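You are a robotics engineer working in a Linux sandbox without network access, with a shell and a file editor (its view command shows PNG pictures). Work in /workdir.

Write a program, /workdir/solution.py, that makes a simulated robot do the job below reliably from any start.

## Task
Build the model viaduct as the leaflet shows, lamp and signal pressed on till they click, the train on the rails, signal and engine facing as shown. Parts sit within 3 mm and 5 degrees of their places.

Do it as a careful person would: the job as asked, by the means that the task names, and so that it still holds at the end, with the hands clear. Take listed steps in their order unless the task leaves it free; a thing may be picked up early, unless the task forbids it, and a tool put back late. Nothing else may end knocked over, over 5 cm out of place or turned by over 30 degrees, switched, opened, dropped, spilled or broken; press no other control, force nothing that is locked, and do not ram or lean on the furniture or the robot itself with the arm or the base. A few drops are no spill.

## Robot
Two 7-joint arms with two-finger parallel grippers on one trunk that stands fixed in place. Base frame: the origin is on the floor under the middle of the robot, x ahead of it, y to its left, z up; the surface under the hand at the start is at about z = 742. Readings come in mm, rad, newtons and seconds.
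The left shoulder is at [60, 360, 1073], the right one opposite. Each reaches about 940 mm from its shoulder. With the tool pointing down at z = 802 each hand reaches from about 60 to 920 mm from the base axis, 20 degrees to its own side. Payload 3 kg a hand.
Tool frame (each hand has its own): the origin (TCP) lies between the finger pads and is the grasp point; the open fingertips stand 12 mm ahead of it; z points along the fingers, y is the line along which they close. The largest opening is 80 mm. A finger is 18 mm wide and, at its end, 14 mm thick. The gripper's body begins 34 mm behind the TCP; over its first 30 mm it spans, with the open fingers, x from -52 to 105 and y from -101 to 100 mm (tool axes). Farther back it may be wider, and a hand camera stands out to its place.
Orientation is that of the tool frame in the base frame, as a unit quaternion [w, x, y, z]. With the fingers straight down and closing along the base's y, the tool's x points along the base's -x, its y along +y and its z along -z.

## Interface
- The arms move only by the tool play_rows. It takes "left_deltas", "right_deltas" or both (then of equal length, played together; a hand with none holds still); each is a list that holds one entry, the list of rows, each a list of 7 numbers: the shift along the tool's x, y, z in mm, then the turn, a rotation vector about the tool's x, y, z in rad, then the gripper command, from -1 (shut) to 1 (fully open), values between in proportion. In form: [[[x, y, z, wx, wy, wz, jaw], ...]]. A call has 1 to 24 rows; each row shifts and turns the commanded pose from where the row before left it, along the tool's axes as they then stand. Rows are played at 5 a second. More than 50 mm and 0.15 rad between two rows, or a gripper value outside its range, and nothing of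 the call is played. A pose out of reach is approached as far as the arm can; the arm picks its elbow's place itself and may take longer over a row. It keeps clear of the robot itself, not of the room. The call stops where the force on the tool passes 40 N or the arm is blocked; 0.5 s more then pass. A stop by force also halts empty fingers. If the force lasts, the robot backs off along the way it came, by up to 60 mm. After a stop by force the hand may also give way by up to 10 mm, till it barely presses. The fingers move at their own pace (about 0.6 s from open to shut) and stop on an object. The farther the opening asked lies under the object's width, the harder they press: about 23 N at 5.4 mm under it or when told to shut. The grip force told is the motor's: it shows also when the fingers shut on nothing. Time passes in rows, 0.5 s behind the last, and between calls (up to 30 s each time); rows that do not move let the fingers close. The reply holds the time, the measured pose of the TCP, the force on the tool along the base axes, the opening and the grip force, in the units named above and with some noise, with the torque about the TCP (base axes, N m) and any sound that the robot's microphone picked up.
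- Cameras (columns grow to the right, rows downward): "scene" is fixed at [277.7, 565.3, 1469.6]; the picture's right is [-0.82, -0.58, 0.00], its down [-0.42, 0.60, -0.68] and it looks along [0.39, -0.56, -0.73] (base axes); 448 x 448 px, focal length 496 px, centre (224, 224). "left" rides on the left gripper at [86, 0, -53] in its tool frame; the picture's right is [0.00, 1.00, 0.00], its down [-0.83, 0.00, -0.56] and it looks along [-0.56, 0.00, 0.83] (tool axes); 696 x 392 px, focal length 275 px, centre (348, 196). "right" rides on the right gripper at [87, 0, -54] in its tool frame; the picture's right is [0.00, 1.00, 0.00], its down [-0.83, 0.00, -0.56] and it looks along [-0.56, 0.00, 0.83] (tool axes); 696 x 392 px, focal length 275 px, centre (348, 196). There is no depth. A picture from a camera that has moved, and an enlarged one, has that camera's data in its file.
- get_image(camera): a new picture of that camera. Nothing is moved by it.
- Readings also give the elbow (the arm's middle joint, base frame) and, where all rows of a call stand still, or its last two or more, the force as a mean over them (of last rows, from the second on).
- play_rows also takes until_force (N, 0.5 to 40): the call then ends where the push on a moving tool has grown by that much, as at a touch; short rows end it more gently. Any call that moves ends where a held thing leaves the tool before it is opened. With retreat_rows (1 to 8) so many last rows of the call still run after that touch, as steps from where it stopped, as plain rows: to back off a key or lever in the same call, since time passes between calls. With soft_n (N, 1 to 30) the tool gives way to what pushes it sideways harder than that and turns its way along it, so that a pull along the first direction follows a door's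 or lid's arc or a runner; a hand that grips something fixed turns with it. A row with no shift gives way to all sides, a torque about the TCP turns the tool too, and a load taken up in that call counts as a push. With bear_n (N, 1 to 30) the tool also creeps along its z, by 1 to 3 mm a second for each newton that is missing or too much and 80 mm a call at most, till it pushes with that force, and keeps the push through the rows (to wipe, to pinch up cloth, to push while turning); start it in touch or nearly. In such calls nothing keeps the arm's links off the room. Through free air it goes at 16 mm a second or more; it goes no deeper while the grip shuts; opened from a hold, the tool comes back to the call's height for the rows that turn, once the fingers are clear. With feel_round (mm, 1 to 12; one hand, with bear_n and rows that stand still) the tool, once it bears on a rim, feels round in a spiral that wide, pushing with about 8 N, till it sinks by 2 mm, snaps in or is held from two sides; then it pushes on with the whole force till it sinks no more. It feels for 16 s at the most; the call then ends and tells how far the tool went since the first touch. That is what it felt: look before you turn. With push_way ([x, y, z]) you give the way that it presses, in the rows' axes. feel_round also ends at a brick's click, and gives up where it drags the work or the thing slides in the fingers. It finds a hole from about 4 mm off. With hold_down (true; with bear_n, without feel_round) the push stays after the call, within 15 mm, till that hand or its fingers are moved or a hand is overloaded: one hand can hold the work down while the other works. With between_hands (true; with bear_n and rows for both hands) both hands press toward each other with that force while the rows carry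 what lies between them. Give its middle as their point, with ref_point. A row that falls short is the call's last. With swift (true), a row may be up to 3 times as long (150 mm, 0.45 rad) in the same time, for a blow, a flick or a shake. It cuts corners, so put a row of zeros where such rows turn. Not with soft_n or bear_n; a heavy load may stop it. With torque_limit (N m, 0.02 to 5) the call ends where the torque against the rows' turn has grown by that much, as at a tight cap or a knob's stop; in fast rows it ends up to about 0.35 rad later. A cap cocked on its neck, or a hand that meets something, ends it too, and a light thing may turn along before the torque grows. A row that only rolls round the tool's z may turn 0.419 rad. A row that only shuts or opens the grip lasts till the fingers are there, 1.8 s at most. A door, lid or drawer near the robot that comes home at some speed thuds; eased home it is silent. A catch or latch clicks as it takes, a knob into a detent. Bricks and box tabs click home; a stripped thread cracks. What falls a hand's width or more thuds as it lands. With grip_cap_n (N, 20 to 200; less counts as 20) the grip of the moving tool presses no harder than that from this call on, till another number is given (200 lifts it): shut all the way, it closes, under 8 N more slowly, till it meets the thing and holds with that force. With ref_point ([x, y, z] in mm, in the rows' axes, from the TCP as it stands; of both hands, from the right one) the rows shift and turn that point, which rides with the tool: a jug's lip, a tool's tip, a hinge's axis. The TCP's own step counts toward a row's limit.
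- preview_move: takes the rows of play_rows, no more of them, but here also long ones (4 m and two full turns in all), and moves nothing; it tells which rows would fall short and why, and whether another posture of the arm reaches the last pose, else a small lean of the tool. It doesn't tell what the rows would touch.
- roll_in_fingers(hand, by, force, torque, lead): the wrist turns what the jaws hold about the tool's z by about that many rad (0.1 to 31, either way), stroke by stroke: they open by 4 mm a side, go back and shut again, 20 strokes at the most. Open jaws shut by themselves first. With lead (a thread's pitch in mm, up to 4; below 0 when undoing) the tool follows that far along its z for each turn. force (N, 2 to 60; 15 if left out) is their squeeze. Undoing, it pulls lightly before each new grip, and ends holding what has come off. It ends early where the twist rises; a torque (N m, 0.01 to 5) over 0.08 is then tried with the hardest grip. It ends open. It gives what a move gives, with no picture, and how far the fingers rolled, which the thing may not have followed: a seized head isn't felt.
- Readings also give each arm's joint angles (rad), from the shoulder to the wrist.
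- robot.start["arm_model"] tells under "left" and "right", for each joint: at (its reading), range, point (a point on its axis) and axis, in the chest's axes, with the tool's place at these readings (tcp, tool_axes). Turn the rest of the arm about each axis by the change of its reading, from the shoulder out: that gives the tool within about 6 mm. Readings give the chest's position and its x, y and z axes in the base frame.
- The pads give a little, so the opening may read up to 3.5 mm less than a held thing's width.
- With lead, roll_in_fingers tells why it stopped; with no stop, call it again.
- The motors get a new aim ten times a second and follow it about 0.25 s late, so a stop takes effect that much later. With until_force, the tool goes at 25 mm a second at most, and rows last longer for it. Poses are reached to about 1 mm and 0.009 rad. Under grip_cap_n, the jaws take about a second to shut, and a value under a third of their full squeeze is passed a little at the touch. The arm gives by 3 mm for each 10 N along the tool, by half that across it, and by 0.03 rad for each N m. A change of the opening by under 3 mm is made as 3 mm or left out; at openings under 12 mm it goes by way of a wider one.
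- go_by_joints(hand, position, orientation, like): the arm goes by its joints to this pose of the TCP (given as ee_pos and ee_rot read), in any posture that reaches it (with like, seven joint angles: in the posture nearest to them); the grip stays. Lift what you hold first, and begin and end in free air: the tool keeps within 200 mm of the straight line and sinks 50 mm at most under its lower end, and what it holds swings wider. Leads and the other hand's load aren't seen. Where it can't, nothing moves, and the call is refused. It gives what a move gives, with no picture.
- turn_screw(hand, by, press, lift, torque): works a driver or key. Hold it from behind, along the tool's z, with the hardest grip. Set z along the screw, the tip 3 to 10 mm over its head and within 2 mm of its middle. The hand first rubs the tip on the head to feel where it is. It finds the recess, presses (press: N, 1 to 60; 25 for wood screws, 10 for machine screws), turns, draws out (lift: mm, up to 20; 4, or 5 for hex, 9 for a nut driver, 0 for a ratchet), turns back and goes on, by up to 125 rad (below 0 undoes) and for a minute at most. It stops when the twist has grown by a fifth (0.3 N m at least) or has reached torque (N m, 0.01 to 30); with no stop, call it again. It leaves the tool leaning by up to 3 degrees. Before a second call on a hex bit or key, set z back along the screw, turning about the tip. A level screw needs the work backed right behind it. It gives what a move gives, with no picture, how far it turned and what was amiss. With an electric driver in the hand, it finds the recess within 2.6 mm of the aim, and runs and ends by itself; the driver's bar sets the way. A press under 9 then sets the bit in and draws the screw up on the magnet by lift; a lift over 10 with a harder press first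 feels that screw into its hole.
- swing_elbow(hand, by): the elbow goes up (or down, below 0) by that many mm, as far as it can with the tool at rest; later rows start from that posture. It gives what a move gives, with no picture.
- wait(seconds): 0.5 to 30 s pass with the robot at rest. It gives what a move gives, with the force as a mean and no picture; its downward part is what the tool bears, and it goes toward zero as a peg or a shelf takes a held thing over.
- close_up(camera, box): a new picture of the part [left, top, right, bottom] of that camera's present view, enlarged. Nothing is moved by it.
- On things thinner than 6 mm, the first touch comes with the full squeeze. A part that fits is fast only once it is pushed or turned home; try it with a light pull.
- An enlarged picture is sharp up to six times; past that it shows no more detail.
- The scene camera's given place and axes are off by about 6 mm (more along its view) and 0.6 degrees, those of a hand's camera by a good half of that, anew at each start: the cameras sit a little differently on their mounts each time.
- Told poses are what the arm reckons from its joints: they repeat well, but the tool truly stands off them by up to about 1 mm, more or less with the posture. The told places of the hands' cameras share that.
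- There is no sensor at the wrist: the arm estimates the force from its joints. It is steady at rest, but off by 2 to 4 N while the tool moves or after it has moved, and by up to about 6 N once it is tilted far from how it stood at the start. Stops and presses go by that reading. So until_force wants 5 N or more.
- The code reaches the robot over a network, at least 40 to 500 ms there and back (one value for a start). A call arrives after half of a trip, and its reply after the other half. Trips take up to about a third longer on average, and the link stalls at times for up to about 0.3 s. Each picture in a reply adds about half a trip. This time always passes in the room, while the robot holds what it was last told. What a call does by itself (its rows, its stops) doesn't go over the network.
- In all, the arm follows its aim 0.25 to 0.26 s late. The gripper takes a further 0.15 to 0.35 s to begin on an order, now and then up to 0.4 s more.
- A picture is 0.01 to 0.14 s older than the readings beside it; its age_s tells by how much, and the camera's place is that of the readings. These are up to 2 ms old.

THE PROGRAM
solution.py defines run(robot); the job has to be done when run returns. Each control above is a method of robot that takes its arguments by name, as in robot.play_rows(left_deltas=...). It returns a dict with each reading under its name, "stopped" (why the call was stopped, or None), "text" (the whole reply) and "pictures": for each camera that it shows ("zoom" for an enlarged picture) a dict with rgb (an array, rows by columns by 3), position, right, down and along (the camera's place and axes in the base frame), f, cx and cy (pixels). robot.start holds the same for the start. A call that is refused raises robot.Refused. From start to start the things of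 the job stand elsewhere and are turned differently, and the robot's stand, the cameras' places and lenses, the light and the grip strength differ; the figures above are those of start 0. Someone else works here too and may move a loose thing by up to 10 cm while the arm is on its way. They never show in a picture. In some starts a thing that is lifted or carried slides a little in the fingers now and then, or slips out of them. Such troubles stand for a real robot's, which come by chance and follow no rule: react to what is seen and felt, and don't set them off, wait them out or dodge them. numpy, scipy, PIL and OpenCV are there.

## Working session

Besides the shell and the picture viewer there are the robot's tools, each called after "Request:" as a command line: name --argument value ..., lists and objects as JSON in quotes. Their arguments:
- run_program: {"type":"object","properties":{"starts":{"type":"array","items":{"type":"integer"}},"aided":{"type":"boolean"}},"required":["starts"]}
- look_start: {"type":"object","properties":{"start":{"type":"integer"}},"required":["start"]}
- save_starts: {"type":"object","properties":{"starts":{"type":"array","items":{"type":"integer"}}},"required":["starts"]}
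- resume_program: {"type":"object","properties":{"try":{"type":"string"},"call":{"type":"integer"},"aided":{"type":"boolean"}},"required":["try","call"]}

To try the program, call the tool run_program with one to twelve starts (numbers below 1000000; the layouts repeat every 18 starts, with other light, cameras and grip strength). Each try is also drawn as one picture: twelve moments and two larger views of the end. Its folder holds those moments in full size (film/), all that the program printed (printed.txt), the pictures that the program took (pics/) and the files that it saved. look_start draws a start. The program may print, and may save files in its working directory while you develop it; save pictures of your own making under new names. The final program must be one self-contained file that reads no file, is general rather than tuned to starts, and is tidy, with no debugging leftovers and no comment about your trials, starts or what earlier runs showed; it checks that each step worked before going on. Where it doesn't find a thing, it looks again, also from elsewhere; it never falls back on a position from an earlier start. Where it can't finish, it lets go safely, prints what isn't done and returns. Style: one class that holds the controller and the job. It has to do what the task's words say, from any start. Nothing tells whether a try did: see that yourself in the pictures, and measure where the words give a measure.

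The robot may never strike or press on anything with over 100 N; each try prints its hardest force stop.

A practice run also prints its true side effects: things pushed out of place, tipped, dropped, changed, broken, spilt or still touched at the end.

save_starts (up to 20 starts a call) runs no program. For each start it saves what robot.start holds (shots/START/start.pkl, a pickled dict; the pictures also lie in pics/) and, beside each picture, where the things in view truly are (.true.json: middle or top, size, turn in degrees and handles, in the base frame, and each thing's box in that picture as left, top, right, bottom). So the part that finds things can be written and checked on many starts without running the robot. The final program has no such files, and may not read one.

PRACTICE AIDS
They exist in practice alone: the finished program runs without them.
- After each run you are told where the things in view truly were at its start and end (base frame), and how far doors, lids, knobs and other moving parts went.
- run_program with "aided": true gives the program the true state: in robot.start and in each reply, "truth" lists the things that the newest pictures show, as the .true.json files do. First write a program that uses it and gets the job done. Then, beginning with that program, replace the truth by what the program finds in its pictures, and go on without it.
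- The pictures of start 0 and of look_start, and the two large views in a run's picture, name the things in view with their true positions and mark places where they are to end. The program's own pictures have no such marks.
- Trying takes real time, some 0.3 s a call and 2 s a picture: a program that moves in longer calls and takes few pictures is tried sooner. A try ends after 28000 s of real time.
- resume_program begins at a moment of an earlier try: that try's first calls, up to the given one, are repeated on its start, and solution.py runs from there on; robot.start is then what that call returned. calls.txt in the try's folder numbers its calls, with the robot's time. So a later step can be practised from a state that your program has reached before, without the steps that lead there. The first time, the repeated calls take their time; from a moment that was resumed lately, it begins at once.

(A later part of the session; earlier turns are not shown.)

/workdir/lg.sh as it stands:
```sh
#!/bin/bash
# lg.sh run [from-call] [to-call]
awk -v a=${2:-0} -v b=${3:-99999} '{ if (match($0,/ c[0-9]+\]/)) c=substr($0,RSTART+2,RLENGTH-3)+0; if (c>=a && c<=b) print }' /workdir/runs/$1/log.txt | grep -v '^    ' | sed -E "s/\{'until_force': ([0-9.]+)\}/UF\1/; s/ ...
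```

Request:
run_program --starts '[30,37,40,44,47,50,53]'

```text
start 30: the program ran to its end; ended at 1124 s after 476 calls; force stops 0; side effects: none; picture: runs/029_start30/film.png
truly, at the start (base frame, mm): scenic river base middle [735.0, 5.0, 750.0], turned -90.0 degrees; tall brick abutment middle [515.0, 302.0, 755.0], turned 5.0 degrees; brick pier middle [750.0, 322.0, 771.0], turned -126.0 degrees; long brick parapet middle [665.0, -266.0, 751.0], turned -93.0 degrees; tall brick abutment middle [691.0, 185.0, 789.0], turned 136.0 degrees; brick pier middle [788.0, 253.0, 771.0], turned -101.0 degrees; long brick parapet middle [793.0, -234.0, 751.0], turned -4.0 degrees; brick arch middle [819.0, 184.0, 762.0], turned -5.0 degrees; brick arch middle [602.0, 208.0, 762.0], turned 126.0 degrees; brick arch middle [678.0, 273.0, 762.0], turned -96.0 degrees; viaduct deck middle [613.0, -16.0, 753.0], turned -94.0 degrees; railway track middle [608.0, -270.0, 748.0], turned -92.0 degrees; model steam engine middle [848.0, -162.0, 762.0], turned -47.0 degrees; model coal wagon middle [765.0, -371.0, 756.0], turned -103.0 degrees; model lineside hut middle [815.0, 337.0, 757.0], turned 94.0 degrees; model lamp post middle [830.0, -333.0, 748.0], turned 77.0 degrees
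truly, at the end (base frame, mm): scenic river base middle [735.0, 5.0, 750.0], turned -90.0 degrees; tall brick abutment middle [736.0, -101.0, 799.0], turned -89.0 degrees; brick pier middle [736.0, -30.0, 781.0], turned 90.0 degrees; long brick parapet middle [757.0, 4.0, 860.0], turned -90.0 degrees; tall brick abutment middle [734.0, 110.0, 799.0], turned 90.0 degrees; brick pier middle [735.0, 40.0, 781.0], turned -90.0 degrees; long brick parapet middle [714.0, 5.0, 860.0], turned 90.0 degrees; brick arch middle [736.0, -65.0, 826.0], turned -90.0 degrees; brick arch middle [735.0, 74.0, 826.0], turned 91.0 degrees; brick arch middle [735.0, 4.0, 826.0], turned -89.0 degrees; viaduct deck middle [736.0, 5.0, 852.0], turned -90.0 degrees; railway track middle [736.0, 4.0, 858.0], turned -90.0 degrees; model steam engine middle [736.0, -31.0, 881.0], turned -89.0 degrees; model coal wagon middle [736.0, 40.0, 875.0], turned -89.0 degrees; model lineside hut middle [691.0, 74.0, 767.0], turned 90.0 degrees; model lamp post middle [757.0, 108.0, 881.0], turned 90.0 degrees

start 37: the program ran to its end; ended at 1189 s after 503 calls; force stops 0; side effects: none; picture: runs/029_start37/film.png
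truly, at the start (base frame, mm): scenic river base middle [620.0, -83.0, 750.0], turned -87.0 degrees; tall brick abutment middle [733.0, 180.0, 789.0], turned -156.0 degrees; brick pier middle [729.0, 275.0, 771.0], turned 61.0 degrees; long brick parapet middle [565.0, -341.0, 751.0], turned -89.0 degrees; tall brick abutment middle [660.0, 207.0, 789.0], turned -148.0 degrees; brick pier middle [624.0, 104.0, 771.0], turned 24.0 degrees; long brick parapet middle [629.0, -335.0, 751.0], turned -85.0 degrees; brick arch middle [473.0, 259.0, 761.0], turned -29.0 degrees; brick arch middle [488.0, 166.0, 762.0], turned 42.0 degrees; brick arch middle [587.0, 210.0, 762.0], turned -86.0 degrees; viaduct deck middle [463.0, -63.0, 752.0], turned -68.0 degrees; railway track middle [514.0, -324.0, 748.0], turned -85.0 degrees; model steam engine middle [710.0, -389.0, 762.0], turned -140.0 degrees; model coal wagon middle [688.0, -317.0, 756.0], turned -170.0 degrees; model lineside hut middle [734.0, 35.0, 757.0], turned -25.0 degrees; model lamp post middle [781.0, -419.0, 748.0], turned -71.0 degrees
truly, at the end (base frame, mm): scenic river base middle [620.0, -82.0, 750.0], turned -87.0 degrees; tall brick abutment middle [626.0, -189.0, 799.0], turned -86.0 degrees; brick pier middle [618.0, -48.0, 781.0], turned -87.0 degrees; long brick parapet middle [643.0, -82.0, 860.0], turned 93.0 degrees; tall brick abutment middle [614.0, 23.0, 799.0], turned 93.0 degrees; brick pier middle [622.0, -118.0, 781.0], turned 93.0 degrees; long brick parapet middle [600.0, -84.0, 860.0], turned 93.0 degrees; brick arch middle [620.0, -83.0, 826.0], turned 93.0 degrees; brick arch middle [617.0, -13.0, 826.0], turned -87.0 degrees; brick arch middle [624.0, -153.0, 826.0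], turned -87.0 degrees; viaduct deck middle [621.0, -83.0, 852.0], turned -87.0 degrees; railway track middle [622.0, -83.0, 858.0], turned -87.0 degrees; model steam engine middle [623.0, -117.0, 881.0], turned -87.0 degrees; model coal wagon middle [620.0, -48.0, 875.0], turned 93.0 degrees; model lineside hut middle [572.0, -15.0, 767.0], turned 94.0 degrees; model lamp post middle [637.0, 21.0, 881.0], turned 94.0 degrees

start 40: the program ran to its end; ended at 1002 s after 443 calls; force stops 0; side effects: none; picture: runs/029_start40/film.png
truly, at the start (base frame, mm): scenic river base middle [640.0, 75.0, 750.0], turned 93.0 degrees; tall brick abutment middle [773.0, 371.0, 789.0], turned -140.0 degrees; brick pier middle [743.0, 238.0, 771.0], turned 174.0 degrees; long brick parapet middle [530.0, -180.0, 751.0], turned -98.0 degrees; tall brick abutment middle [608.0, 457.0, 789.0], turned 85.0 degrees; brick pier middle [688.0, 369.0, 771.0], turned -44.0 degrees; long brick parapet middle [648.0, -170.0, 751.0], turned -86.0 degrees; brick arch middle [508.0, 410.0, 762.0], turned -87.0 degrees; brick arch middle [509.0, 302.0, 762.0], turned 106.0 degrees; brick arch middle [601.0, 365.0, 762.0], turned -79.0 degrees; viaduct deck middle [521.0, 83.0, 753.0], turned -91.0 degrees; railway track middle [471.0, -167.0, 748.0], turned -89.0 degrees; model steam engine middle [590.0, -294.0, 762.0], turned -4.0 degrees; model coal wagon middle [689.0, -261.0, 756.0], turned 83.0 degrees; model lineside hut middle [686.0, 287.0, 757.0], turned 19.0 degrees; model lamp post middle [773.0, 46.0, 750.0], turned 180.0 degrees
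truly, at the end (base frame, mm): scenic river base middle [641.0, 75.0, 750.0], turned 93.0 degrees; tall brick abutment middle [645.0, -31.0, 799.0], turned -87.0 degrees; brick pier middle [639.0, 110.0, 781.0], turned 93.0 degrees; long brick parapet middle [618.0, 76.0, 863.0], turned -87.0 degrees; tall brick abutment middle [636.0, 181.0, 799.0], turned 92.0 degrees; brick pier middle [642.0, 40.0, 781.0], turned -88.0 degrees; long brick parapet middle [662.0, 75.0, 860.0], turned -87.0 degrees; brick arch middle [641.0, 75.0, 826.0], turned 93.0 degrees; brick arch middle [644.0, 5.0, 826.0], turned -88.0 degrees; viaduct deck middle [640.0, 75.0, 852.0], turned 92.0 degrees; railway track middle [640.0, 75.0, 858.0], turned -88.0 degrees; model steam engine middle [639.0, 111.0, 881.0], turned 92.0 degrees; model coal wagon middle [642.0, 39.0, 875.0], turned 92.0 degrees; model lamp post middle [623.0, -29.0, 881.0], turned -87.0 degrees; model railway signal middle [614.0, 173.0, 882.0], turned 93.0 degrees; window core middle [518.0, -495.0, 753.0], turned -82.0 degrees

start 44: the program ran to its end; ended at 1272 s after 530 calls; force stops 0; side effects: none; picture: runs/029_start44/film.png
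truly, at the start (base frame, mm): scenic river base middle [687.0, -72.0, 750.0], turned -88.0 degrees; tall brick abutment middle [826.0, 270.0, 789.0], turned -125.0 degrees; brick pier middle [784.0, 175.0, 771.0], turned -43.0 degrees; long brick parapet middle [692.0, -307.0, 751.0], turned -112.0 degrees; tall brick abutment middle [697.0, 125.0, 789.0], turned 70.0 degrees; brick pier middle [746.0, 247.0, 771.0], turned 59.0 degrees; long brick parapet middle [853.0, -358.0, 751.0], turned -178.0 degrees; brick arch middle [574.0, 259.0, 762.0], turned -84.0 degrees; brick arch middle [516.0, 165.0, 761.0], turned 147.0 degrees; brick arch middle [655.0, 220.0, 762.0], turned -44.0 degrees; viaduct deck middle [572.0, -105.0, 753.0], turned 88.0 degrees; railway track middle [525.0, -355.0, 748.0], turned -113.0 degrees; model steam engine middle [802.0, -70.0, 762.0], turned 8.0 degrees; model coal wagon middle [770.0, -273.0, 756.0], turned 35.0 degrees; model lineside hut middle [635.0, 124.0, 757.0], turned 29.0 degrees; model lamp post middle [777.0, -406.0, 748.0], turned -75.0 degrees
truly, at the end (base frame, mm): scenic river base middle [687.0, -72.0, 750.0], turned -88.0 degrees; tall brick abutment middle [684.0, 34.0, 799.0], turned 92.0 degrees; brick pier middle [688.0, -107.0, 781.0], turned -88.0 degrees; long brick parapet middle [665.0, -72.0, 860.0], turned 92.0 degrees; tall brick abutment middle [690.0, -178.0, 799.0], turned -88.0 degrees; brick pier middle [686.0, -37.0, 781.0], turned 92.0 degrees; long brick parapet middle [708.0, -70.0, 860.0], turned -88.0 degrees; brick arch middle [689.0, -142.0, 826.0], turned -88.0 degrees; brick arch middle [685.0, -2.0, 826.0], turned 92.0 degrees; brick arch middle [687.0, -72.0, 826.0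], turned -88.0 degrees; viaduct deck middle [686.0, -71.0, 852.0], turned -88.0 degrees; railway track middle [686.0, -72.0, 858.0], turned -88.0 degrees; model steam engine middle [687.0, -106.0, 881.0], turned -89.0 degrees; model coal wagon middle [685.0, -34.0, 875.0], turned -88.0 degrees; model lineside hut middle [641.0, -4.0, 767.0], turned -89.0 degrees; model lamp post middle [705.0, 32.0, 881.0], turned 92.0 degrees

start 47: the program ran to its end; ended at 1029 s after 461 calls; force stops 0; side effects: none; picture: runs/029_start47/film.png
truly, at the start (base frame, mm): scenic river base middle [685.0, 95.0, 750.0], turned -95.0 degrees; tall brick abutment middle [664.0, 299.0, 789.0], turned -167.0 degrees; brick pier middle [735.0, 304.0, 771.0], turned -170.0 degrees; long brick parapet middle [605.0, -68.0, 751.0], turned 0.0 degrees; tall brick abutment middle [803.0, 287.0, 789.0], turned -146.0 degrees; brick pier middle [768.0, 388.0, 771.0], turned -71.0 degrees; long brick parapet middle [639.0, -200.0, 751.0], turned -28.0 degrees; brick arch middle [511.0, 430.0, 762.0], turned 71.0 degrees; brick arch middle [572.0, 354.0, 762.0], turned 0.0 degrees; brick arch middle [680.0, 384.0, 762.0], turned -46.0 degrees; viaduct deck middle [563.0, 85.0, 753.0], turned -90.0 degrees; railway track middle [511.0, -192.0, 747.0], turned -101.0 degrees; model steam engine middle [808.0, -295.0, 761.0], turned -113.0 degrees; model coal wagon middle [803.0, -112.0, 756.0], turned -99.0 degrees; model lineside hut middle [796.0, -52.0, 757.0], turned -126.0 degrees; model lamp post middle [575.0, -106.0, 748.0], turned 118.0 degrees
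truly, at the end (base frame, mm): scenic river base middle [686.0, 95.0, 750.0], turned -95.0 degrees; tall brick abutment middle [677.0, -11.0, 799.0], turned -95.0 degrees; brick pier middle [683.0, 60.0, 781.0], turned -95.0 degrees; long brick parapet middle [663.0, 97.0, 860.0], turned 85.0 degrees; tall brick abutment middle [694.0, 200.0, 799.0], turned 85.0 degrees; brick pier middle [689.0, 129.0, 781.0], turned -95.0 degrees; long brick parapet middle [706.0, 94.0, 860.0], turned 85.0 degrees; brick arch middle [685.0, 95.0, 826.0], turned 85.0 degrees; brick arch middle [680.0, 25.0, 826.0], turned -95.0 degrees; viaduct deck middle [685.0, 96.0, 852.0], turned -95.0 degrees; railway track middle [685.0, 96.0, 858.0], turned -95.0 degrees; model steam engine middle [682.0, 59.0, 881.0], turned -95.0 degrees; model coal wagon middle [688.0, 131.0, 875.0], turned -94.0 degrees; model lineside hut middle [648.0, 168.0, 767.0], turned -95.0 degrees; model lamp post middle [715.0, 197.0, 881.0], turned 85.0 degrees; model railway signal middle [698.0, -5.0, 882.0], turned -95.0 degrees

start 50: the program ran to its end; ended at 1067 s after 452 calls; force stops 0; side effects: none; picture: runs/029_start50/film.png
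truly, at the start (base frame, mm): scenic river base middle [718.0, -116.0, 750.0], turned -91.0 degrees; tall brick abutment middle [880.0, 234.0, 789.0], turned -121.0 degrees; brick pier middle [608.0, 128.0, 771.0], turned 135.0 degrees; long brick parapet middle [670.0, -356.0, 751.0], turned -87.0 degrees; tall brick abutment middle [758.0, 177.0, 789.0], turned 5.0 degrees; brick pier middle [721.0, 70.0, 771.0], turned 146.0 degrees; long brick parapet middle [700.0, -380.0, 751.0], turned -90.0 degrees; brick arch middle [582.0, 208.0, 762.0], turned 54.0 degrees; brick arch middle [816.0, 106.0, 762.0], turned -83.0 degrees; brick arch middle [689.0, 150.0, 762.0], turned -48.0 degrees; viaduct deck middle [598.0, -111.0, 753.0], turned -87.0 degrees; railway track middle [577.0, -347.0, 748.0], turned 62.0 degrees; model steam engine middle [833.0, -79.0, 762.0], turned 9.0 degrees; model coal wagon middle [769.0, -437.0, 756.0], turned 122.0 degrees; model lineside hut middle [790.0, 238.0, 757.0], turned -46.0 degrees; model lamp post middle [773.0, -371.0, 748.0], turned -132.0 degrees
truly, at the end (base frame, mm): scenic river base middle [718.0, -116.0, 750.0], turned -91.0 degrees; tall brick abutment middle [717.0, -222.0, 799.0], turned -90.0 degrees; brick pier middle [719.0, -80.0, 781.0], turned 90.0 degrees; long brick parapet middle [740.0, -114.0, 860.0], turned 90.0 degrees; tall brick abutment middle [719.0, -10.0, 799.0], turned 89.0 degrees; brick pier middle [718.0, -150.0, 781.0], turned 89.0 degrees; long brick parapet middle [697.0, -115.0, 860.0], turned 90.0 degrees; brick arch middle [719.0, -45.0, 826.0], turned -90.0 degrees; brick arch middle [719.0, -115.0, 826.0], turned -91.0 degrees; brick arch middle [717.0, -185.0, 826.0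], turned 90.0 degrees; viaduct deck middle [719.0, -114.0, 852.0], turned -90.0 degrees; railway track middle [719.0, -114.0, 858.0], turned 90.0 degrees; model steam engine middle [718.0, -149.0, 881.0], turned -91.0 degrees; model coal wagon middle [719.0, -79.0, 875.0], turned 90.0 degrees; model lineside hut middle [675.0, -45.0, 767.0], turned 89.0 degrees; model lamp post middle [741.0, -12.0, 881.0], turned 90.0 degrees

start 53: the program ran to its end; ended at 943 s after 434 calls; force stops 0; side effects: none; picture: runs/029_start53/film.png
truly, at the start (base frame, mm): scenic river base middle [661.0, -132.0, 750.0], turned -94.0 degrees; tall brick abutment middle [741.0, 163.0, 789.0], turned 97.0 degrees; brick pier middle [809.0, 182.0, 771.0], turned -178.0 degrees; long brick parapet middle [557.0, -388.0, 751.0], turned -93.0 degrees; tall brick abutment middle [648.0, 216.0, 789.0], turned -91.0 degrees; brick pier middle [507.0, 169.0, 771.0], turned 24.0 degrees; long brick parapet middle [775.0, -286.0, 751.0], turned 91.0 degrees; brick arch middle [487.0, 70.0, 762.0], turned 158.0 degrees; brick arch middle [657.0, 70.0, 762.0], turned 54.0 degrees; brick arch middle [579.0, 162.0, 762.0], turned -82.0 degrees; viaduct deck middle [472.0, -133.0, 752.0], turned 111.0 degrees; railway track middle [507.0, -376.0, 748.0], turned -91.0 degrees; model steam engine middle [677.0, -334.0, 762.0], turned -14.0 degrees; model coal wagon middle [607.0, -440.0, 756.0], turned -10.0 degrees; model lineside hut middle [581.0, 87.0, 757.0], turned -102.0 degrees; model lamp post middle [760.0, -447.0, 748.0], turned -7.0 degrees
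truly, at the end (base frame, mm): scenic river base middle [661.0, -132.0, 750.0], turned -94.0 degrees; tall brick abutment middle [653.0, -238.0, 799.0], turned -94.0 degrees; brick pier middle [658.0, -167.0, 781.0], turned 86.0 degrees; long brick parapet middle [681.0, -134.0, 860.0], turned 86.0 degrees; tall brick abutment middle [669.0, -27.0, 799.0], turned 86.0 degrees; brick pier middle [664.0, -98.0, 781.0], turned -94.0 degrees; long brick parapet middle [639.0, -131.0, 860.0], turned 86.0 degrees; brick arch middle [655.0, -202.0, 826.0], turned -94.0 degrees; brick arch middle [666.0, -63.0, 826.0], turned 86.0 degrees; brick arch middle [661.0, -133.0, 826.0], turned -94.0 degrees; viaduct deck middle [660.0, -133.0, 852.0], turned -94.0 degrees; railway track middle [660.0, -133.0, 858.0], turned 86.0 degrees; model steam engine middle [657.0, -168.0, 881.0], turned -94.0 degrees; model coal wagon middle [663.0, -98.0, 875.0], turned 86.0 degrees; model lineside hut middle [623.0, -60.0, 767.0], turned 85.0 degrees; model lamp post middle [689.0, -32.0, 881.0], turned 85.0 degrees
```

```bash
cd /workdir; ls runs/029_start40; for s in 30 37 40 44 47 50 53; do echo "== $s $(cat runs/029_start$s/printed.txt | tail -2 | cut -c1-200)"; W=150 ./lg.sh 029_start$s | grep -E 'MISHAP|closely|leant|Error|rss|world|review' ; done
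```

```text
calls.txt
film
film.png
log.txt
pics
printed.txt
rec.pkl
solution.py
== 30 
[c57] closely abutment [514.8 301.7 755.7] 4 [0.0, 0.7] <561.5,305.6,754.7 yaw-6.5 tilt90.1>
[c57] world [ 569. -395. 899. 365.] []
[c94] MISHAP the abutment is not where it was
[c105] review pier 0.87 <749.8,323.2,742.4 yaw54.3 tilt0.9>
[c105] review arch 0.72 <601.2,208.3,742.0 yaw126.1 tilt0.3>
[c105] review arch 0.76 <678.0,273.6,741.7 yaw84.4 tilt0.6>
[c105] review deck 0.80 <612.1,-15.5,742.4 yaw-94.1 tilt0.1>
[c114] closely abutment [431.5 256.9 756.4] 4 [0.0, 0.71] <478.5,260.3,754.6 yaw37.3 tilt90.2>
[c430] review wagon 0.59 <765.0,-372.1,743.1 yaw78.6 tilt0.6>
[c430] review engine 0.50 <848.5,-162.8,741.9 yaw-46.6 tilt0.8>
[c476] rss 316 cpu 246.89
== 37 
[c49] world [ 467. -445. 797. 315.] []
[c326] MISHAP the parapet does not go in
[c337] review signal 0.66 <389.8,-273.7,748.4 yaw28.3 tilt95.5>
[c454] review wagon 0.48 <686.9,-316.7,743.1 yaw10.1 tilt1.5>
[c503] rss 303 cpu 173.96
== 40 
[c59] closely parapet [ 529.5 -180.5 751.1] 4 [0.0, 0.96] <529.8,-180.6,741.4 yaw82.0 tilt0.5>
[c59] world [ 469. -295. 799. 465.] []
[c388] review wagon 0.64 <688.7,-262.6,743.4 yaw83.8 tilt0.5>
[c443] rss 321 cpu 121.50
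== 44 
[c49] world [ 519. -445. 849. 315.] []
[c164] MISHAP the hut is not where it was
[c172] review arch 0.75 <574.7,259.1,742.6 yaw95.8 tilt0.2>
[c172] review arch 0.79 <517.1,165.2,741.9 yaw147.4 tilt2.4>
[c172] review arch 0.73 <655.6,220.1,742.5 yaw136.5 tilt0.5>
[c172] review signal 0.75 <456.4,14.1,748.5 yaw131.3 tilt95.7>
[c172] review engine 0.62 <803.2,-70.3,742.1 yaw8.4 tilt1.0>
[c265] MISHAP the deck will not line up
[c279] review signal 0.81 <456.4,13.9,749.0 yaw131.5 tilt95.8>
[c405] MISHAP the signal is not where it was
[c424] closely signal [478.5 14.9 769.4] 4 [0.0, 0.74] <482.4,14.9,740.7 yaw-2.9 tilt0.1>
[c451] review engine 0.57 <802.5,-70.0,742.6 yaw8.3 tilt0.5>
[c456] review wagon 0.58 <771.1,-273.4,743.0 yaw35.0 tilt1.1>
[c456] review engine 0.57 <802.9,-70.3,742.4 yaw8.4 tilt0.6>
[c477] review engine 0.55 <802.4,-69.9,742.6 yaw8.3 tilt0.4>
[c482] review engine 0.56 <803.0,-70.1,742.5 yaw8.3 tilt0.6>
[c530] rss 332 cpu 230.50
== 47 
[c49] world [ 519. -295. 849. 465.] []
[c52] MISHAP the deck is not where it was
[c61] review abutment 0.82 <662.9,298.5,743.0 yaw-167.6 tilt0.9>
[c61] review hut 0.85 <795.4,-52.9,742.4 yaw54.9 tilt0.7>
[c61] review arch 0.69 <572.4,353.3,742.2 yaw0.5 tilt0.7>
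[c61] review arch 0.83 <680.3,382.3,742.4 yaw133.5 tilt0.4>
[c61] review track 0.80 <510.2,-192.1,742.5 yaw79.3 tilt1.7>
[c61] review parapet 0.84 <639.0,-200.7,742.7 yaw151.7 tilt0.3>
[c61] review parapet 0.90 <604.2,-69.1,742.3 yaw-0.4 tilt1.3>
[c61] review lamp 0.87 <585.5,-127.8,750.5 yaw-62.1 tilt93.8>
[c61] review signal 0.76 <653.4,-100.1,750.4 yaw58.9 tilt95.4>
[c401] review wagon 0.40 <803.4,-112.9,743.2 yaw81.7 tilt1.6>
[c461] rss 306 cpu 139.64
== 50 
[c56] closely hut [790.1 237.4 757.8] 4 [0.0, 0.7] <789.6,237.6,743.8 yaw133.2 tilt1.7>
[c56] world [ 569. -495. 899. 265.] []
[c391] review engine 0.68 <834.5,-79.6,742.0 yaw8.7 tilt1.0>
[c396] review wagon 0.63 <769.0,-436.7,742.9 yaw120.9 tilt2.2>
[c396] review engine 0.39 <834.9,-78.5,742.0 yaw8.6 tilt1.2>
[c442] review wagon 0.39 <719.2,-79.0,861.8 yaw-90.1 tilt0.5>
[c451] closely wagon [719.2 -78.9 875. ] 4 [0.0, 0.46, 0.41] <719.5,-78.1,862.0 yaw-90.7 tilt0.8>
[c452] rss 334 cpu 197.03
== 53 
[c49] world [ 471. -495. 801. 265.] []
[c386] review wagon 0.46 <606.7,-440.5,743.3 yaw171.6 tilt0.6>
[c386] review engine 0.58 <677.2,-335.5,742.2 yaw-13.5 tilt1.4>
[c434] rss 327 cpu 133.57
```

```bash
cd /workdir; W=190 ./lg.sh 029_start40 250 | grep -vE 'state' | awk '/PLAN parapet/{f=1} f' | head -90
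```

```text
[c267] PLAN parapet left cost 6.36 w 8.20 lean 15 15 from <529.8,-180.6,741.4 yaw82.0 tilt0.5> to slot
[c268] play l 1 t=616 [ 377.8 478.5 1060.7] err [-0.2 -0.9 0.4] 0.49 F [1.7, 0.6, -1.6] gap 16.80 el 1373 
[c269] play r 16 t=620 [ 381.8 -480.5 1060. ] err [ 1.8 -0.5 0. ] 0.36 F [-1.2, 0.0, -0.7] gap 33.00 el 1370 
[c270] play l 22 t=626 [ 532.2 -177. 817.8] err [ 2.7 0.6 -0. ] 0.38 F [1.7, -0.4, -0.3] gap 16.80 el 1233 
[c271] loose v69 parapet 0.86 <530.5,-178.4,740.6 yaw82.1 tilt0.5> d [ 0.7 2.2 -0.7] [-0.1 0. 0.1]
[c272] play l 4 UF10 t=628 [ 531.6 -174.7 801.9] err [ 1.3 0.7 -0.1] 0.51 F [0.6, -0.6, 1.3] gap 16.80 el 1225 
[c273] play l 10 UF7 t=631 [ 531.4 -175.4 767.9] err [0.8 0. 0.9] 0.41 F [0.4, -0.2, 1.8] gap 16.80 el 1204 
[c274] play l 1 t=632 [ 531.5 -175.4 767.6] err [0.9 0. 0.6] 0.51 F [0.8, 0.1, 1.3] gap 7.30 el 1204 
[c275] play l 5 t=634 [ 531.8 -174.9 792.7] err [0.8 0.5 0.4] 0.51 F [0.3, -0.2, -1.6] gap 7.30 el 1219 
[c276] play l 24 t=640 [562.8 72.8 907.6] err [-1.2 0.2 0.9] 0.38 F [-1.2, -0.6, -0.4] gap 7.30 el 1349 
[c277] play l 1 t=641 [563.7 71.9 906.3] err [-0.3 -0.7 -0.4] 0.38 F [-0.9, -0.6, 1.3] gap 7.30 el 1348 
[c278] load v70 parapet 0.81 <563.6,66.2,880.1 yaw92.6 tilt0.6> d [-0.4 -2.4 0.6] [-0.7 0.1 -0.2]
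[c278] site v70 asm 0.89 <640.4,74.4,742.1 yaw92.6 tilt0.2> d [-0.1 0. -0. ] [-0.1 0.1 -0.1]
[c279] play l 7 t=644 [619.1 79.2 900.8] err [-0.1 0.2 0.3] 0.38 F [-0.2, -0.8, 0.6] gap 7.30 el 1322 
[c280] play l 5 UF10 t=646 [618.8 79.3 888.6] err [-0.3 0.4 0.1] 0.29 F [-0.1, -0.6, 0.4] gap 7.30 el 1318 
[c281] load v71 parapet 0.86 <619.1,73.6,862.4 yaw93.1 tilt0.2> d [0. 0.1 0.1] [0.1 0.2 0. ]
[c281] site v71 asm 0.88 <640.5,74.2,741.9 yaw92.6 tilt0.2> d [-0.1 -0. 0. ] [-0.1 0.1 -0. ]
[c281] miss [0.7 0.1 0.6]
[c282] play l 1 UF10 t=648 [619. 79.3 886.4] err [-0.1 0.4 -0.2] 0.26 F [0.0, -0.7, 0.5] gap 7.30 el 1316 
[c283] play l 11 UF7 t=651 [619.7 79.4 879.2] err [0.6 0.5 0. ] 0.72 F [0.6, -1.2, 0.7] gap 7.30 el 1313 STOP11
[c284] play l 6 UF7 t=653 [619.3 80. 878.9] err [0.2 1.1 0. ] 0.63 F [1.2, -0.4, 0.6] gap 7.30 el 1313 STOP6
[c285] play l 1 t=654 [618.9 79.8 878.8] err [-0.2 0.9 -0.1] 0.23 F [0.8, -1.0, -1.1] gap 17.20 el 1314 
[c286] play l 7 t=656 [619.1 79.7 923.5] err [ 0.4 0.4 -0.4] 0.23 F [0.4, -1.1, -1.8] gap 17.20 el 1332 
[c287] built v72 parapet 0.87 <618.9,73.6,851.4 yaw92.7 tilt0.4> d [-0.2 -0. 0.5] [0.6 0.1 0. ]
[c287] PLAN parapet right cost 6.31 w 8.20 lean 15 15 from <646.8,-170.9,742.7 yaw93.5 tilt0.4> to slot
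[c288] play r 1 t=658 [ 382.5 -480.9 1059.7] err [ 1.6 -0.7 -0.3] 0.50 F [-0.8, -1.0, -1.7] gap 16.80 el 1369 
[c289] play l 14 t=662 [ 377.5 478.2 1060.6] err [-2.5 -1.8 0.6] 0.49 F [2.6, -1.1, 0.0] gap 17.20 el 1369 
[c290] play r 19 t=667 [ 647.6 -167.7 819.6] err [0.4 0.3 0.5] 0.28 F [0.6, -0.2, -0.5] gap 16.80 el 1285 
[c291] loose v73 parapet 1.02 <648.0,-171.1,741.8 yaw93.4 tilt0.5> d [ 1.1 -0.2 -0.9] [ 0.2 0. -0. ]
[c292] play r 5 UF10 t=669 [ 648.6 -168. 802.9] err [ 0.4 0.3 -0.3] 0.45 F [0.5, 0.3, -1.8] gap 16.80 el 1275 
[c293] play r 10 UF7 t=672 [ 648.3 -168.1 768.8] err [0.3 0.2 0.6] 0.45 F [0.6, 0.5, -0.9] gap 16.80 el 1256 
[c294] play r 1 t=673 [ 648.3 -168.1 768.9] err [0.3 0.2 0.7] 0.45 F [0.6, 0.5, -0.4] gap 6.90 el 1256 
[c295] play r 5 t=675 [ 648.7 -168.6 794.2] err [ 0.6 -0.4 0.7] 0.45 F [0.9, -0.6, -1.2] gap 6.90 el 1271 
[c296] play r 24 t=681 [483.2 32.8 850.2] err [-0.4 -1.1 -0.5] 0.37 F [-0.4, -0.2, -1.9] gap 6.90 el 1312 
[c297] play r 9 t=684 [605.8 75.6 907.1] err [-1.2 -0.5 0.1] 0.37 F [0.4, -0.7, -1.7] gap 6.90 el 1249 
[c298] load v74 parapet 0.71 <606.9,72.0,879.7 yaw92.6 tilt0.2> d [ 0.8 0.3 -0.1] [-0.1 -0. -0.4]
[c298] site v74 asm 0.88 <640.5,75.1,742.3 yaw92.7 tilt0.4> d [-0.2 0.2 0.2] [-0. 0.2 -0. ]
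[c299] play r 7 t=687 [661.6 80.2 901.3] err [-0.3 0.7 -0. ] 0.64 F [-0.4, -0.4, -2.6] gap 6.90 el 1190 
[c300] play r 5 UF10 t=689 [661.7 79.9 889.6] err [-0.2 0.6 0.4] 0.46 F [0.3, -0.8, -1.9] gap 6.90 el 1187 
[c301] load v75 parapet 0.95 <662.4,76.4,861.9 yaw92.6 tilt0.9> d [ 0. 0. -0.] [ 1. -0.1 -0. ]
[c301] site v75 asm 0.81 <640.1,73.4,742.6 yaw92.8 tilt0.5> d [-0.1 -0.2 0. ] [0. 0.1 0. ]
[c301] miss [0.7 2.1 1.7]
[c302] play r 1 UF10 t=691 [662.5 77.3 888.3] err [ 0.1 -0.4 0.2] 0.19 F [1.8, 0.0, -0.7] gap 6.90 el 1180 
[c303] play r 11 UF7 t=694 [662.3 77.5 877.7] err [-0.1 -0.2 1.6] 0.42 F [0.1, -1.2, 1.4] gap 6.90 el 1177 
[c304] play r 1 t=695 [662. 77.1 876.8] err [-0.4 -0.6 0.7] 0.41 F [1.2, 0.0, 0.3] gap 17.20 el 1178 
[c305] play r 7 t=697 [662.3 76.9 920.9] err [-0.7 -0.6 -0.4] 0.49 F [-0.3, -0.8, -2.4] gap 17.20 el 1193 
[c306] built v76 parapet 0.89 <661.5,73.1,850.2 yaw92.9 tilt1.1> d [-1.1 -1.4 -1.1] [ 1. -0. 0.1]
[c306] PLAN lamp left cost 18.01 w 4.60 lean 31 60 from <354.7,-118.0,747.6 yaw168.4 tilt90.8> to <429.0,0.0,740.0 yaw60.0 tilt0.0>
[c307] play l 1 t=704 [ 378.1 479. 1060.6] err [-0.3 -0.1 0.4] 0.34 F [1.5, 0.1, 0.3] gap 39.30 el 1370 
[c308] play r 17 t=708 [ 381.5 -481. 1059.5] err [ 1.5 -1. -0.5] 0.38 F [-0.7, 0.7, -0.6] gap 17.20 el 1366 
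[c309] play l 24 t=714 [387.4 106.6 941. ] err [ 1.2 -0.3 -0.3] 0.38 F [1.0, -1.3, -1.7] gap 39.30 el 1385 
[c310] play l 19 t=718 [ 393.5 -121.8 808. ] err [ 2.4 0.3 -0.4] 0.45 F [0.1, 0.2, -0.1] gap 39.30 el 1216 
[c311] loose v77 lamp 0.88 <356.5,-118.1,748.8 yaw172.5 tilt94.0> d [ 1.8 -0. -0.1] [0.4 3.1 0.2]
[c312] play l 4 UF10 t=720 [ 394. -122. 791.9] err [ 0.5 0.2 -0.6] 0.30 F [1.0, -1.0, 0.4] gap 39.30 el 1197 
[c313] play l 10 UF7 t=723 [ 394.8 -121.9 757.2] err [ 1.3 0.3 -0.3] 0.28 F [1.5, -1.4, 1.3] gap 39.30 el 1176 
[c314] play l 1 t=725 [ 394.7 -121.8 757.3] err [ 1.2 0.4 -0.2] 0.28 F [1.2, -1.2, 1.9] gap 5.00 el 1176 
[c315] play l 5 t=726 [ 393.8 -121.8 782.1] err [-0.2 0.2 -0.3] 0.30 F [1.1, 0.0, -3.6] gap 5.00 el 1192 
[c316] play l 19 t=731 [423.3 -9.3 802.7] err [-0.1 0.3 0. ] 0.37 F [-1.4, -0.7, -4.4] gap 5.00 el 1257 
[c317] load v78 lamp 0.89 <428.5,-0.1,765.9 yaw60.4 tilt0.8> d [0. 0.7 0.8] [-0.5 0.2 0. ]
[c318] play l 5 UF10 t=734 [423. -9.9 785.4] err [-0.3 0.5 -0.3] 0.58 F [0.5, 0.8, -2.4] gap 5.00 el 1245 
[c319] play l 13 UF5 t=736 [423.3 -10. 778.2] err [-0. 0.4 0. ] 0.48 F [1.3, 1.7, -1.2] gap 5.00 el 1240 STOP8
[c320] play l 1 t=738 [423.4 -10. 778.2] err [0.1 0.4 0. ] 0.48 F [1.2, 1.7, -1.2] gap 63.40 el 1240 
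[c321] play l 7 t=740 [423. -9.8 823.5] err [-0.4 0.5 0.3] 0.48 F [-1.0, -0.3, -3.9] gap 63.40 el 1269 
[c321] PLAN lamp left cost 1.57 w 4.60 lean 15 15 from <428.8,0.4,740.0 yaw60.4 tilt0.3> to slot
[c322] play l 1 t=742 [422.9 -9.8 823.4] err [-0.4 0.3 0.1] 0.42 F [-1.0, -0.4, -3.9] gap 16.80 el 1267 
[c323] play l 10 t=745 [428.4 -0.5 820.9] err [-0.2 0. 0.2] 0.46 F [1.7, -0.4, 0.5] gap 16.80 el 1331 
[c324] loose v79 lamp 0.80 <428.7,-0.3,740.2 yaw60.5 tilt0.1> d [-0.2 -0.7 0.2] [-0.1 -0.2 0.1]
[c325] play l 4 UF10 t=747 [428.3 -1.5 805.8] err [ 0. -0.4 -0.1] 0.24 F [2.5, -0.5, 0.3] gap 16.80 el 1324 
[c326] play l 10 UF7 t=749 [428.4 -1.4 772. ] err [ 0.1 -0.3 1.1] 0.24 F [2.0, 0.4, -0.3] gap 16.80 el 1305 
[c327] play l 1 t=751 [428.2 -1.3 771. ] err [-0.1 -0.2 0.1] 0.24 F [2.0, 0.0, -0.6] gap 3.60 el 1304 
[c328] play l 5 t=752 [428.4 -0.9 796.2] err [0.2 0.3 0.2] 0.24 F [0.9, 0.3, -3.8] gap 3.60 el 1318 
[c329] play l 17 t=757 [570. -33.1 919.3] err [0. 1. 0.3] 0.59 F [2.4, -0.3, -1.9] gap 3.60 el 1296 
[c330] load v80 lamp 0.89 <569.7,-31.8,888.8 yaw93.2 tilt0.5> d [-0.4 0.4 -0. ] [ 0.2 0.1 -0.1]
[c330] site v80 asm 0.87 <639.6,73.6,741.8 yaw93.2 tilt0.2> d [ 0.2 -0.1 -0.1] [-0.1 -0.2 -0. ]
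[c331] play l 7 t=760 [624.6 -31.5 911.8] err [0.6 0.6 0.3] 0.28 F [1.0, -0.3, -0.2] gap 3.60 el 1260 
[c332] play l 5 UF10 t=762 [624.2 -31.6 900.2] err [0.1 0.5 0.7] 0.35 F [0.6, -0.1, -0.4] gap 3.60 el 1256 
[c333] load v81 lamp 0.89 <623.8,-30.7,869.2 yaw93.6 tilt0.1> d [-0. 0. 0.] [-0. 0. 0.1]
[c333] site v81 asm 0.84 <639.8,73.7,742.0 yaw93.1 tilt0.2> d [-0.1 -0.2 -0.2] [-0.2 -0.1 0.1]
[c333] miss [0.6 0.2 0.5]
[c334] play l 1 UF10 t=763 [623.7 -31.4 898.3] err [0.1 0.6 0.7] 0.49 F [1.1, 0.0, -0.6] gap 3.60 el 1255 
[c335] play l 15 UF6 t=767 [623.7 -31.6 888.1] err [0.1 0.4 0. ] 0.44 F [0.4, -0.7, 1.0] gap 3.60 el 1251 STOP15
[c336] play l 6 UF25 t=769 [624.2 -32.3 887.7] err [-0.1 -0.4 3.6] 0.54 F [-1.2, 0.9, 8.2] gap 3.60 el 1251 
[c336] press 4 [0.7 0. 0. ] [-0.7 -0.5 -0.4]
[c337] play l 5 UF25 t=771 [624.4 -31.6 886.8] err [-0.2 -0.2 5.7] 0.39 F [-1.9, -0.4, 11.5] gap 3.60 el 1250 heard: snap
[c337] press 7 [1. 0.6 0. ] [-0. -0.7 -1.3]
[c338] play l 4 t=772 [623.7 -31.8 887. ] err [0.1 0.2 0.7] 0.23 F [1.2, -1.8, 2.8] gap 3.60 el 1251 
[c338] pressed True 0.92
[c339] play l 1 t=774 [623.7 -31.6 885.6] err [ 0.1 0.3 -1. ] 0.39 F [1.0, -0.8, -0.1] gap 16.80 el 1251 
[c340] play l 7 t=776 [623.7 -31.7 930.9] err [ 0.3 0.1 -0.3] 0.39 F [0.9, 0.6, -1.8] gap 16.80 el 1267 
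[c341] built v82 lamp 0.90 <624.0,-30.5,856.0 yaw95.7 tilt0.1> d [0.6 0.1 0.3] [-0.1 0.3 2.1]
```

```bash
cd /workdir; W=170 ./lg.sh 029_start40 365 | grep -vE 'state' | grep -vE 'play . [0-9]+ t=.*gap (80|33|32)' | head -70; ls runs/029_start40/film
```

```text
[c365] play r 17 t=835 [556.6 171.8 917.9] err [-1.2 0.3 -0.2] 0.58 F [-0.5, -0.4, -1.9] gap 4.00 el 1237 
[c366] load v86 signal 0.50 <557.2,171.5,887.5 yaw93.0 tilt0.5> d [ 0.8 -0.4 0.4] [-0.1 0. 0.1]
[c366] site v86 asm 0.75 <641.8,74.3,740.9 yaw92.8 tilt0.6> d [ 0.4 0.5 -0.1] [-0.1 -0.3 -0. ]
[c367] play r 7 t=838 [612.6 176.9 909.5] err [-0.6 1.1 -0.4] 0.31 F [0.1, -0.8, -1.1] gap 4.00 el 1199 
[c368] play r 5 UF10 t=839 [612.6 175.4 898.5] err [-0.5 0.2 0.1] 0.54 F [-1.0, -1.4, -1.6] gap 4.00 el 1195 
[c369] load v87 signal 0.49 <613.2,175.0,868.3 yaw93.1 tilt0.4> d [-0. -0. -0.] [0.2 0.1 0.1]
[c369] site v87 asm 0.66 <640.9,74.0,741.2 yaw93.0 tilt0.3> d [ 0.2 -0.1 0. ] [0. 0.2 0.2]
[c369] miss [0.5 0.2 0.2]
[c370] play r 1 UF10 t=841 [613.5 175.6 897.4] err [-0.1 0.2 0.3] 0.32 F [-1.3, 0.0, -1.3] gap 4.00 el 1194 
[c371] play r 15 UF6 t=844 [613.1 175.8 893.7] err [-0.5 0.4 0. ] 0.32 F [-0.8, 1.8, 0.6] gap 4.00 el 1193 STOP8
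[c372] play r 12 UF6 t=845 [613.2 175.8 893.7] err [-0.4 0.4 0. ] 0.32 F [-0.5, 1.4, 0.5] gap 4.00 el 1193 STOP5
[c373] play r 4 t=847 [613.1 175.6 906.7] err [-0.5 0.2 0. ] 0.32 F [-0.4, 0.5, -1.6] gap 4.00 el 1200 
[c374] play r 5 UF10 t=849 [612. 175.1 899.3] err [-0.8 0.1 0.7] 0.42 F [-1.2, -1.0, -0.4] gap 4.00 el 1197 
[c375] load v88 signal 0.67 <612.8,174.7,868.9 yaw93.0 tilt0.4> d [-0. -0. -0.] [-0. 0. -0.1]
[c375] site v88 asm 0.66 <642.0,74.5,740.8 yaw93.1 tilt0.7> d [ 0.2 0.1 -0.1] [ 0.1 -0.2 0.1]
[c375] miss [1. 0.8 0.8]
[c376] play r 1 UF10 t=850 [612.9 176.1 896.4] err [-0.7 0.4 0.1] 0.40 F [-0.2, 0.4, -1.8] gap 4.00 el 1196 
[c377] play r 15 UF6 t=853 [613.7 175.5 893.7] err [ 0.1 -0.2 0. ] 0.36 F [-0.6, -0.1, -1.5] gap 4.00 el 1195 STOP8
[c378] play r 12 UF6 t=856 [614.2 175.2 888.1] err [ 0.6 -0.5 0. ] 0.36 F [-1.1, 0.7, -2.2] gap 4.00 el 1193 STOP11
[c379] play r 6 UF25 t=858 [614.3 175.5 887.6] err [-0. -0.2 3.5] 0.51 F [-2.4, -0.1, 3.9] gap 4.00 el 1193 
[c379] press 4 [0.7 0. 0. ] [ 0.3 -0.1 -0.5]
[c380] play r 5 UF25 t=860 [614.2 175.7 886.7] err [-0.7 0.2 5.6] 0.58 F [-3.1, -0.7, 8.6] gap 4.00 el 1192 heard: snap
[c380] press 7 [ 1.3 -0.1 0. ] [ 0.5 -0. -1.4]
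[c381] play r 4 t=861 [613.6 175.3 886.8] err [-0. -0.4 0.6] 0.56 F [-0.6, 1.5, 0.8] gap 4.00 el 1193 
[c381] pressed True 1.96
[c382] play r 1 t=862 [613.5 175.1 885.5] err [-0.1 -0.4 -0.9] 0.56 F [0.2, 0.3, -1.2] gap 17.20 el 1193 
[c383] play r 7 t=865 [612.5 175.8 930.5] err [-0.5 0.5 -0.6] 0.64 F [-0.6, 0.6, -1.3] gap 17.20 el 1213 
[c384] built v89 signal 0.62 <614.5,175.6,856.1 yaw93.5 tilt1.0> d [1.1 0.8 1. ] [-1.3 0.8 0.4]
[c385] play r 20 t=870 [634.6 11.2 990.2] err [-0. 0.3 0.7] 0.23 F [-0.8, 1.4, -0.4] gap 17.20 el 1236 
[c387] play r 12 t=874 [634.4 -2.9 990.1] err [ 0.2 -0.1 0.6] 0.31 F [-0.9, -0.5, -1.4] gap 17.20 el 1242 
[c388] site v90 asm 0.81 <640.7,74.0,742.4 yaw92.5 tilt0.6> d [ 0. -0. 0.1] [ 0. -0.1 0. ]
[c388] built v91 track 0.61 <639.1,73.7,852.7 yaw92.4 tilt0.8> d [-0.5 0. 0.5] [-0.2 1.2 -0.1]
[c388] built v90 parapet 0.67 <661.8,74.5,850.3 yaw92.5 tilt0.8> d [ 0.5 -0.1 -1.1] [-0. -0.3 0.1]
[c388] built v91 parapet 0.66 <618.6,74.8,851.5 yaw92.1 tilt0.8> d [0.4 1.9 0.4] [ 0.7 0.6 -0.3]
[c388] built v91 lamp 0.83 <622.6,-30.1,856.3 yaw93.3 tilt0.0> d [0.1 0.1 0.4] [-0.1 0.4 0.9]
[c388] review wagon 0.64 <688.7,-262.6,743.4 yaw83.8 tilt0.5>
[c389] play r 15 t=879 [ 382. -481. 1059.8] err [ 2. -1. -0.2] 0.62 F [-0.4, 0.3, -1.2] gap 17.20 el 1328 
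[c390] play r 1 t=880 [ 382.4 -480.7 1060. ] err [ 1.3 -0.3 0.1] 0.62 F [-0.1, 0.4, -1.0] gap 17.20 el 1328 
[c391] straighten right None
[c392] play l 12 t=889 [627.5 150.8 989.7] err [ 0.3 0.3 -1.6] 0.56 F [0.8, -0.1, -0.3] gap 16.80 el 1344 
[c394] play l 12 t=893 [627.7 137.2 990.5] err [ 0.7 0.2 -0.8] 0.55 F [1.6, 0.6, -0.3] gap 16.80 el 1348 
[c395] site v93 asm 0.81 <640.9,74.1,742.3 yaw92.5 tilt0.4> d [-0. -0. 0.1] [-0. -0.1 -0. ]
[c395] built v93 track 0.79 <639.7,74.3,852.5 yaw92.5 tilt0.5> d [-0.4 0. 0.2] [0. 0.9 0. ]
[c395] built v93 parapet 0.70 <661.9,74.8,850.5 yaw92.7 tilt0.3> d [ 0.3 -0.3 -0.9] [0.1 0.6 0.2]
[c395] built v92 parapet 0.65 <619.0,76.5,851.8 yaw92.3 tilt1.1> d [0.5 3.3 0.7] [-0.8 1.2 -0.2]
[c395] built v92 lamp 0.71 <623.2,-30.2,856.0 yaw90.8 tilt0.2> d [ 0.3 -0.6 -0.2] [ 0.1 0.6 -1.7]
[c395] built v92 signal 0.86 <614.1,176.1,856.6 yaw93.4 tilt0.2> d [ 0.2 -0.1 0.6] [-0. 0.5 0.9]
[c395] PLAN wagon right cost 0.08 w 23.90 lean 1 0 from <688.7,-262.6,743.4 yaw83.8 tilt0.5> to slot
[c397] play l 12 t=899 [ 378.8 478.6 1061.1] err [-1.2 -1.4 1.1] 0.40 F [1.5, 0.5, -0.4] gap 16.80 el 1366 
[c399] loose v94 wagon 0.85 <688.9,-262.1,742.1 yaw83.4 tilt1.9> d [ 0.4 0.7 -1.3] [-1.2 0.6 -0.4]
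[c400] play r 5 UF10 t=906 [ 689.8 -262. 802. ] err [ 0.3 -0.6 -0.1] 0.20 F [-0.1, 1.9, -0.6] gap 33.00 el 1270 
[c401] play r 9 UF7 t=908 [ 689.5 -262.1 766.1] err [ 0.3 -0.7 -1. ] 0.20 F [0.5, 0.2, -1.6] gap 33.00 el 1250 
[c402] play r 1 t=910 [ 689.5 -262. 766.2] err [ 0.3 -0.6 -0.9] 0.20 F [0.7, 0.3, -1.5] gap 23.40 el 1250 
[c403] play r 5 t=911 [ 689.4 -261.8 791.1] err [ 0.1 -0.2 -0.6] 0.20 F [-0.7, 1.1, -1.7] gap 23.40 el 1263 
[c404] play r 24 t=918 [486.9 -1.7 833.7] err [ 0.3 -0. -0.3] 0.24 F [-0.5, 1.0, -2.2] gap 23.40 el 1326 
[c405] play r 9 t=920 [586.8 35.4 914.9] err [0.2 0.1 0.3] 0.24 F [-0.5, -0.8, -1.1] gap 23.40 el 1306 
[c406] load v95 wagon 0.70 <587.0,36.8,890.7 yaw92.4 tilt1.0> d [0.7 1.1 0.2] [ 1. 0.1 -0. ]
[c406] site v95 asm 0.75 <640.7,74.4,741.4 yaw92.6 tilt0.4> d [-0. 0. 0.] [0. 0.1 0. ]
[c407] play r 7 t=923 [640.7 36. 907.9] err [-0.1 -0.4 0.1] 0.32 F [0.6, 0.5, -1.9] gap 23.40 el 1272 
[c408] play r 5 UF10 t=925 [641.1 35.9 894.9] err [ 0.3 -0.5 -0.9] 0.26 F [-0.5, -0.1, -1.3] gap 23.40 el 1266 
[c409] load v96 wagon 0.62 <641.6,36.7,871.2 yaw92.4 tilt0.7> d [ 0. -0.3 0.1] [ 0.1 -0. -0. ]
[c409] site v96 asm 0.74 <640.7,74.0,741.4 yaw92.4 tilt0.3> d [ 0. 0. -0.1] [-0.1 -0. -0. ]
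[c409] miss [0.1 1.4 0.9]
[c410] play r 1 UF10 t=927 [641.2 37.7 894.9] err [ 0.4 -0. -0.2] 0.22 F [-0.6, -1.3, -1.7] gap 23.40 el 1265 
[c411] play r 11 UF7 t=930 [641.6 37.9 885.6] err [0.8 0.2 2.5] 0.33 F [-0.9, -0.4, 4.5] gap 23.40 el 1261 
[c414] built v97 wagon 0.86 <641.8,37.7,861.6 yaw92.5 tilt1.7> d [0.4 0.2 0.7] [-1.7 0.6 0.1]
[c414] PLAN engine right cost 0.33 w 24.20 lean 1 0 from <589.6,-295.0,742.8 yaw-3.6 tilt0.9> to slot
[c416] loose v98 engine 0.85 <589.2,-295.1,742.4 yaw-3.5 tilt0.1> d [-0.2 -0.4 -0.4] [0.7 0.4 0.1]
[c417] play r 4 UF10 t=942 [ 586.3 -294.7 801.8] err [ 0.1 0.2 -0.6] 0.22 F [-0.4, 0.8, -1.7] gap 33.30 el 1323 
[c418] play r 10 UF7 t=945 [ 586.4 -294.7 766.2] err [ 0.2 0.2 -1.2] 0.22 F [-0.6, -0.5, 0.4] gap 33.30 el 1303 
00_0s.png
01_26s.png
02_69s.png
03_93s.png
04_187s.png
05_240s.png
06_333s.png
07_415s.png
08_585s.png
09_723s.png
10_945s.png
11_1002s.png
```

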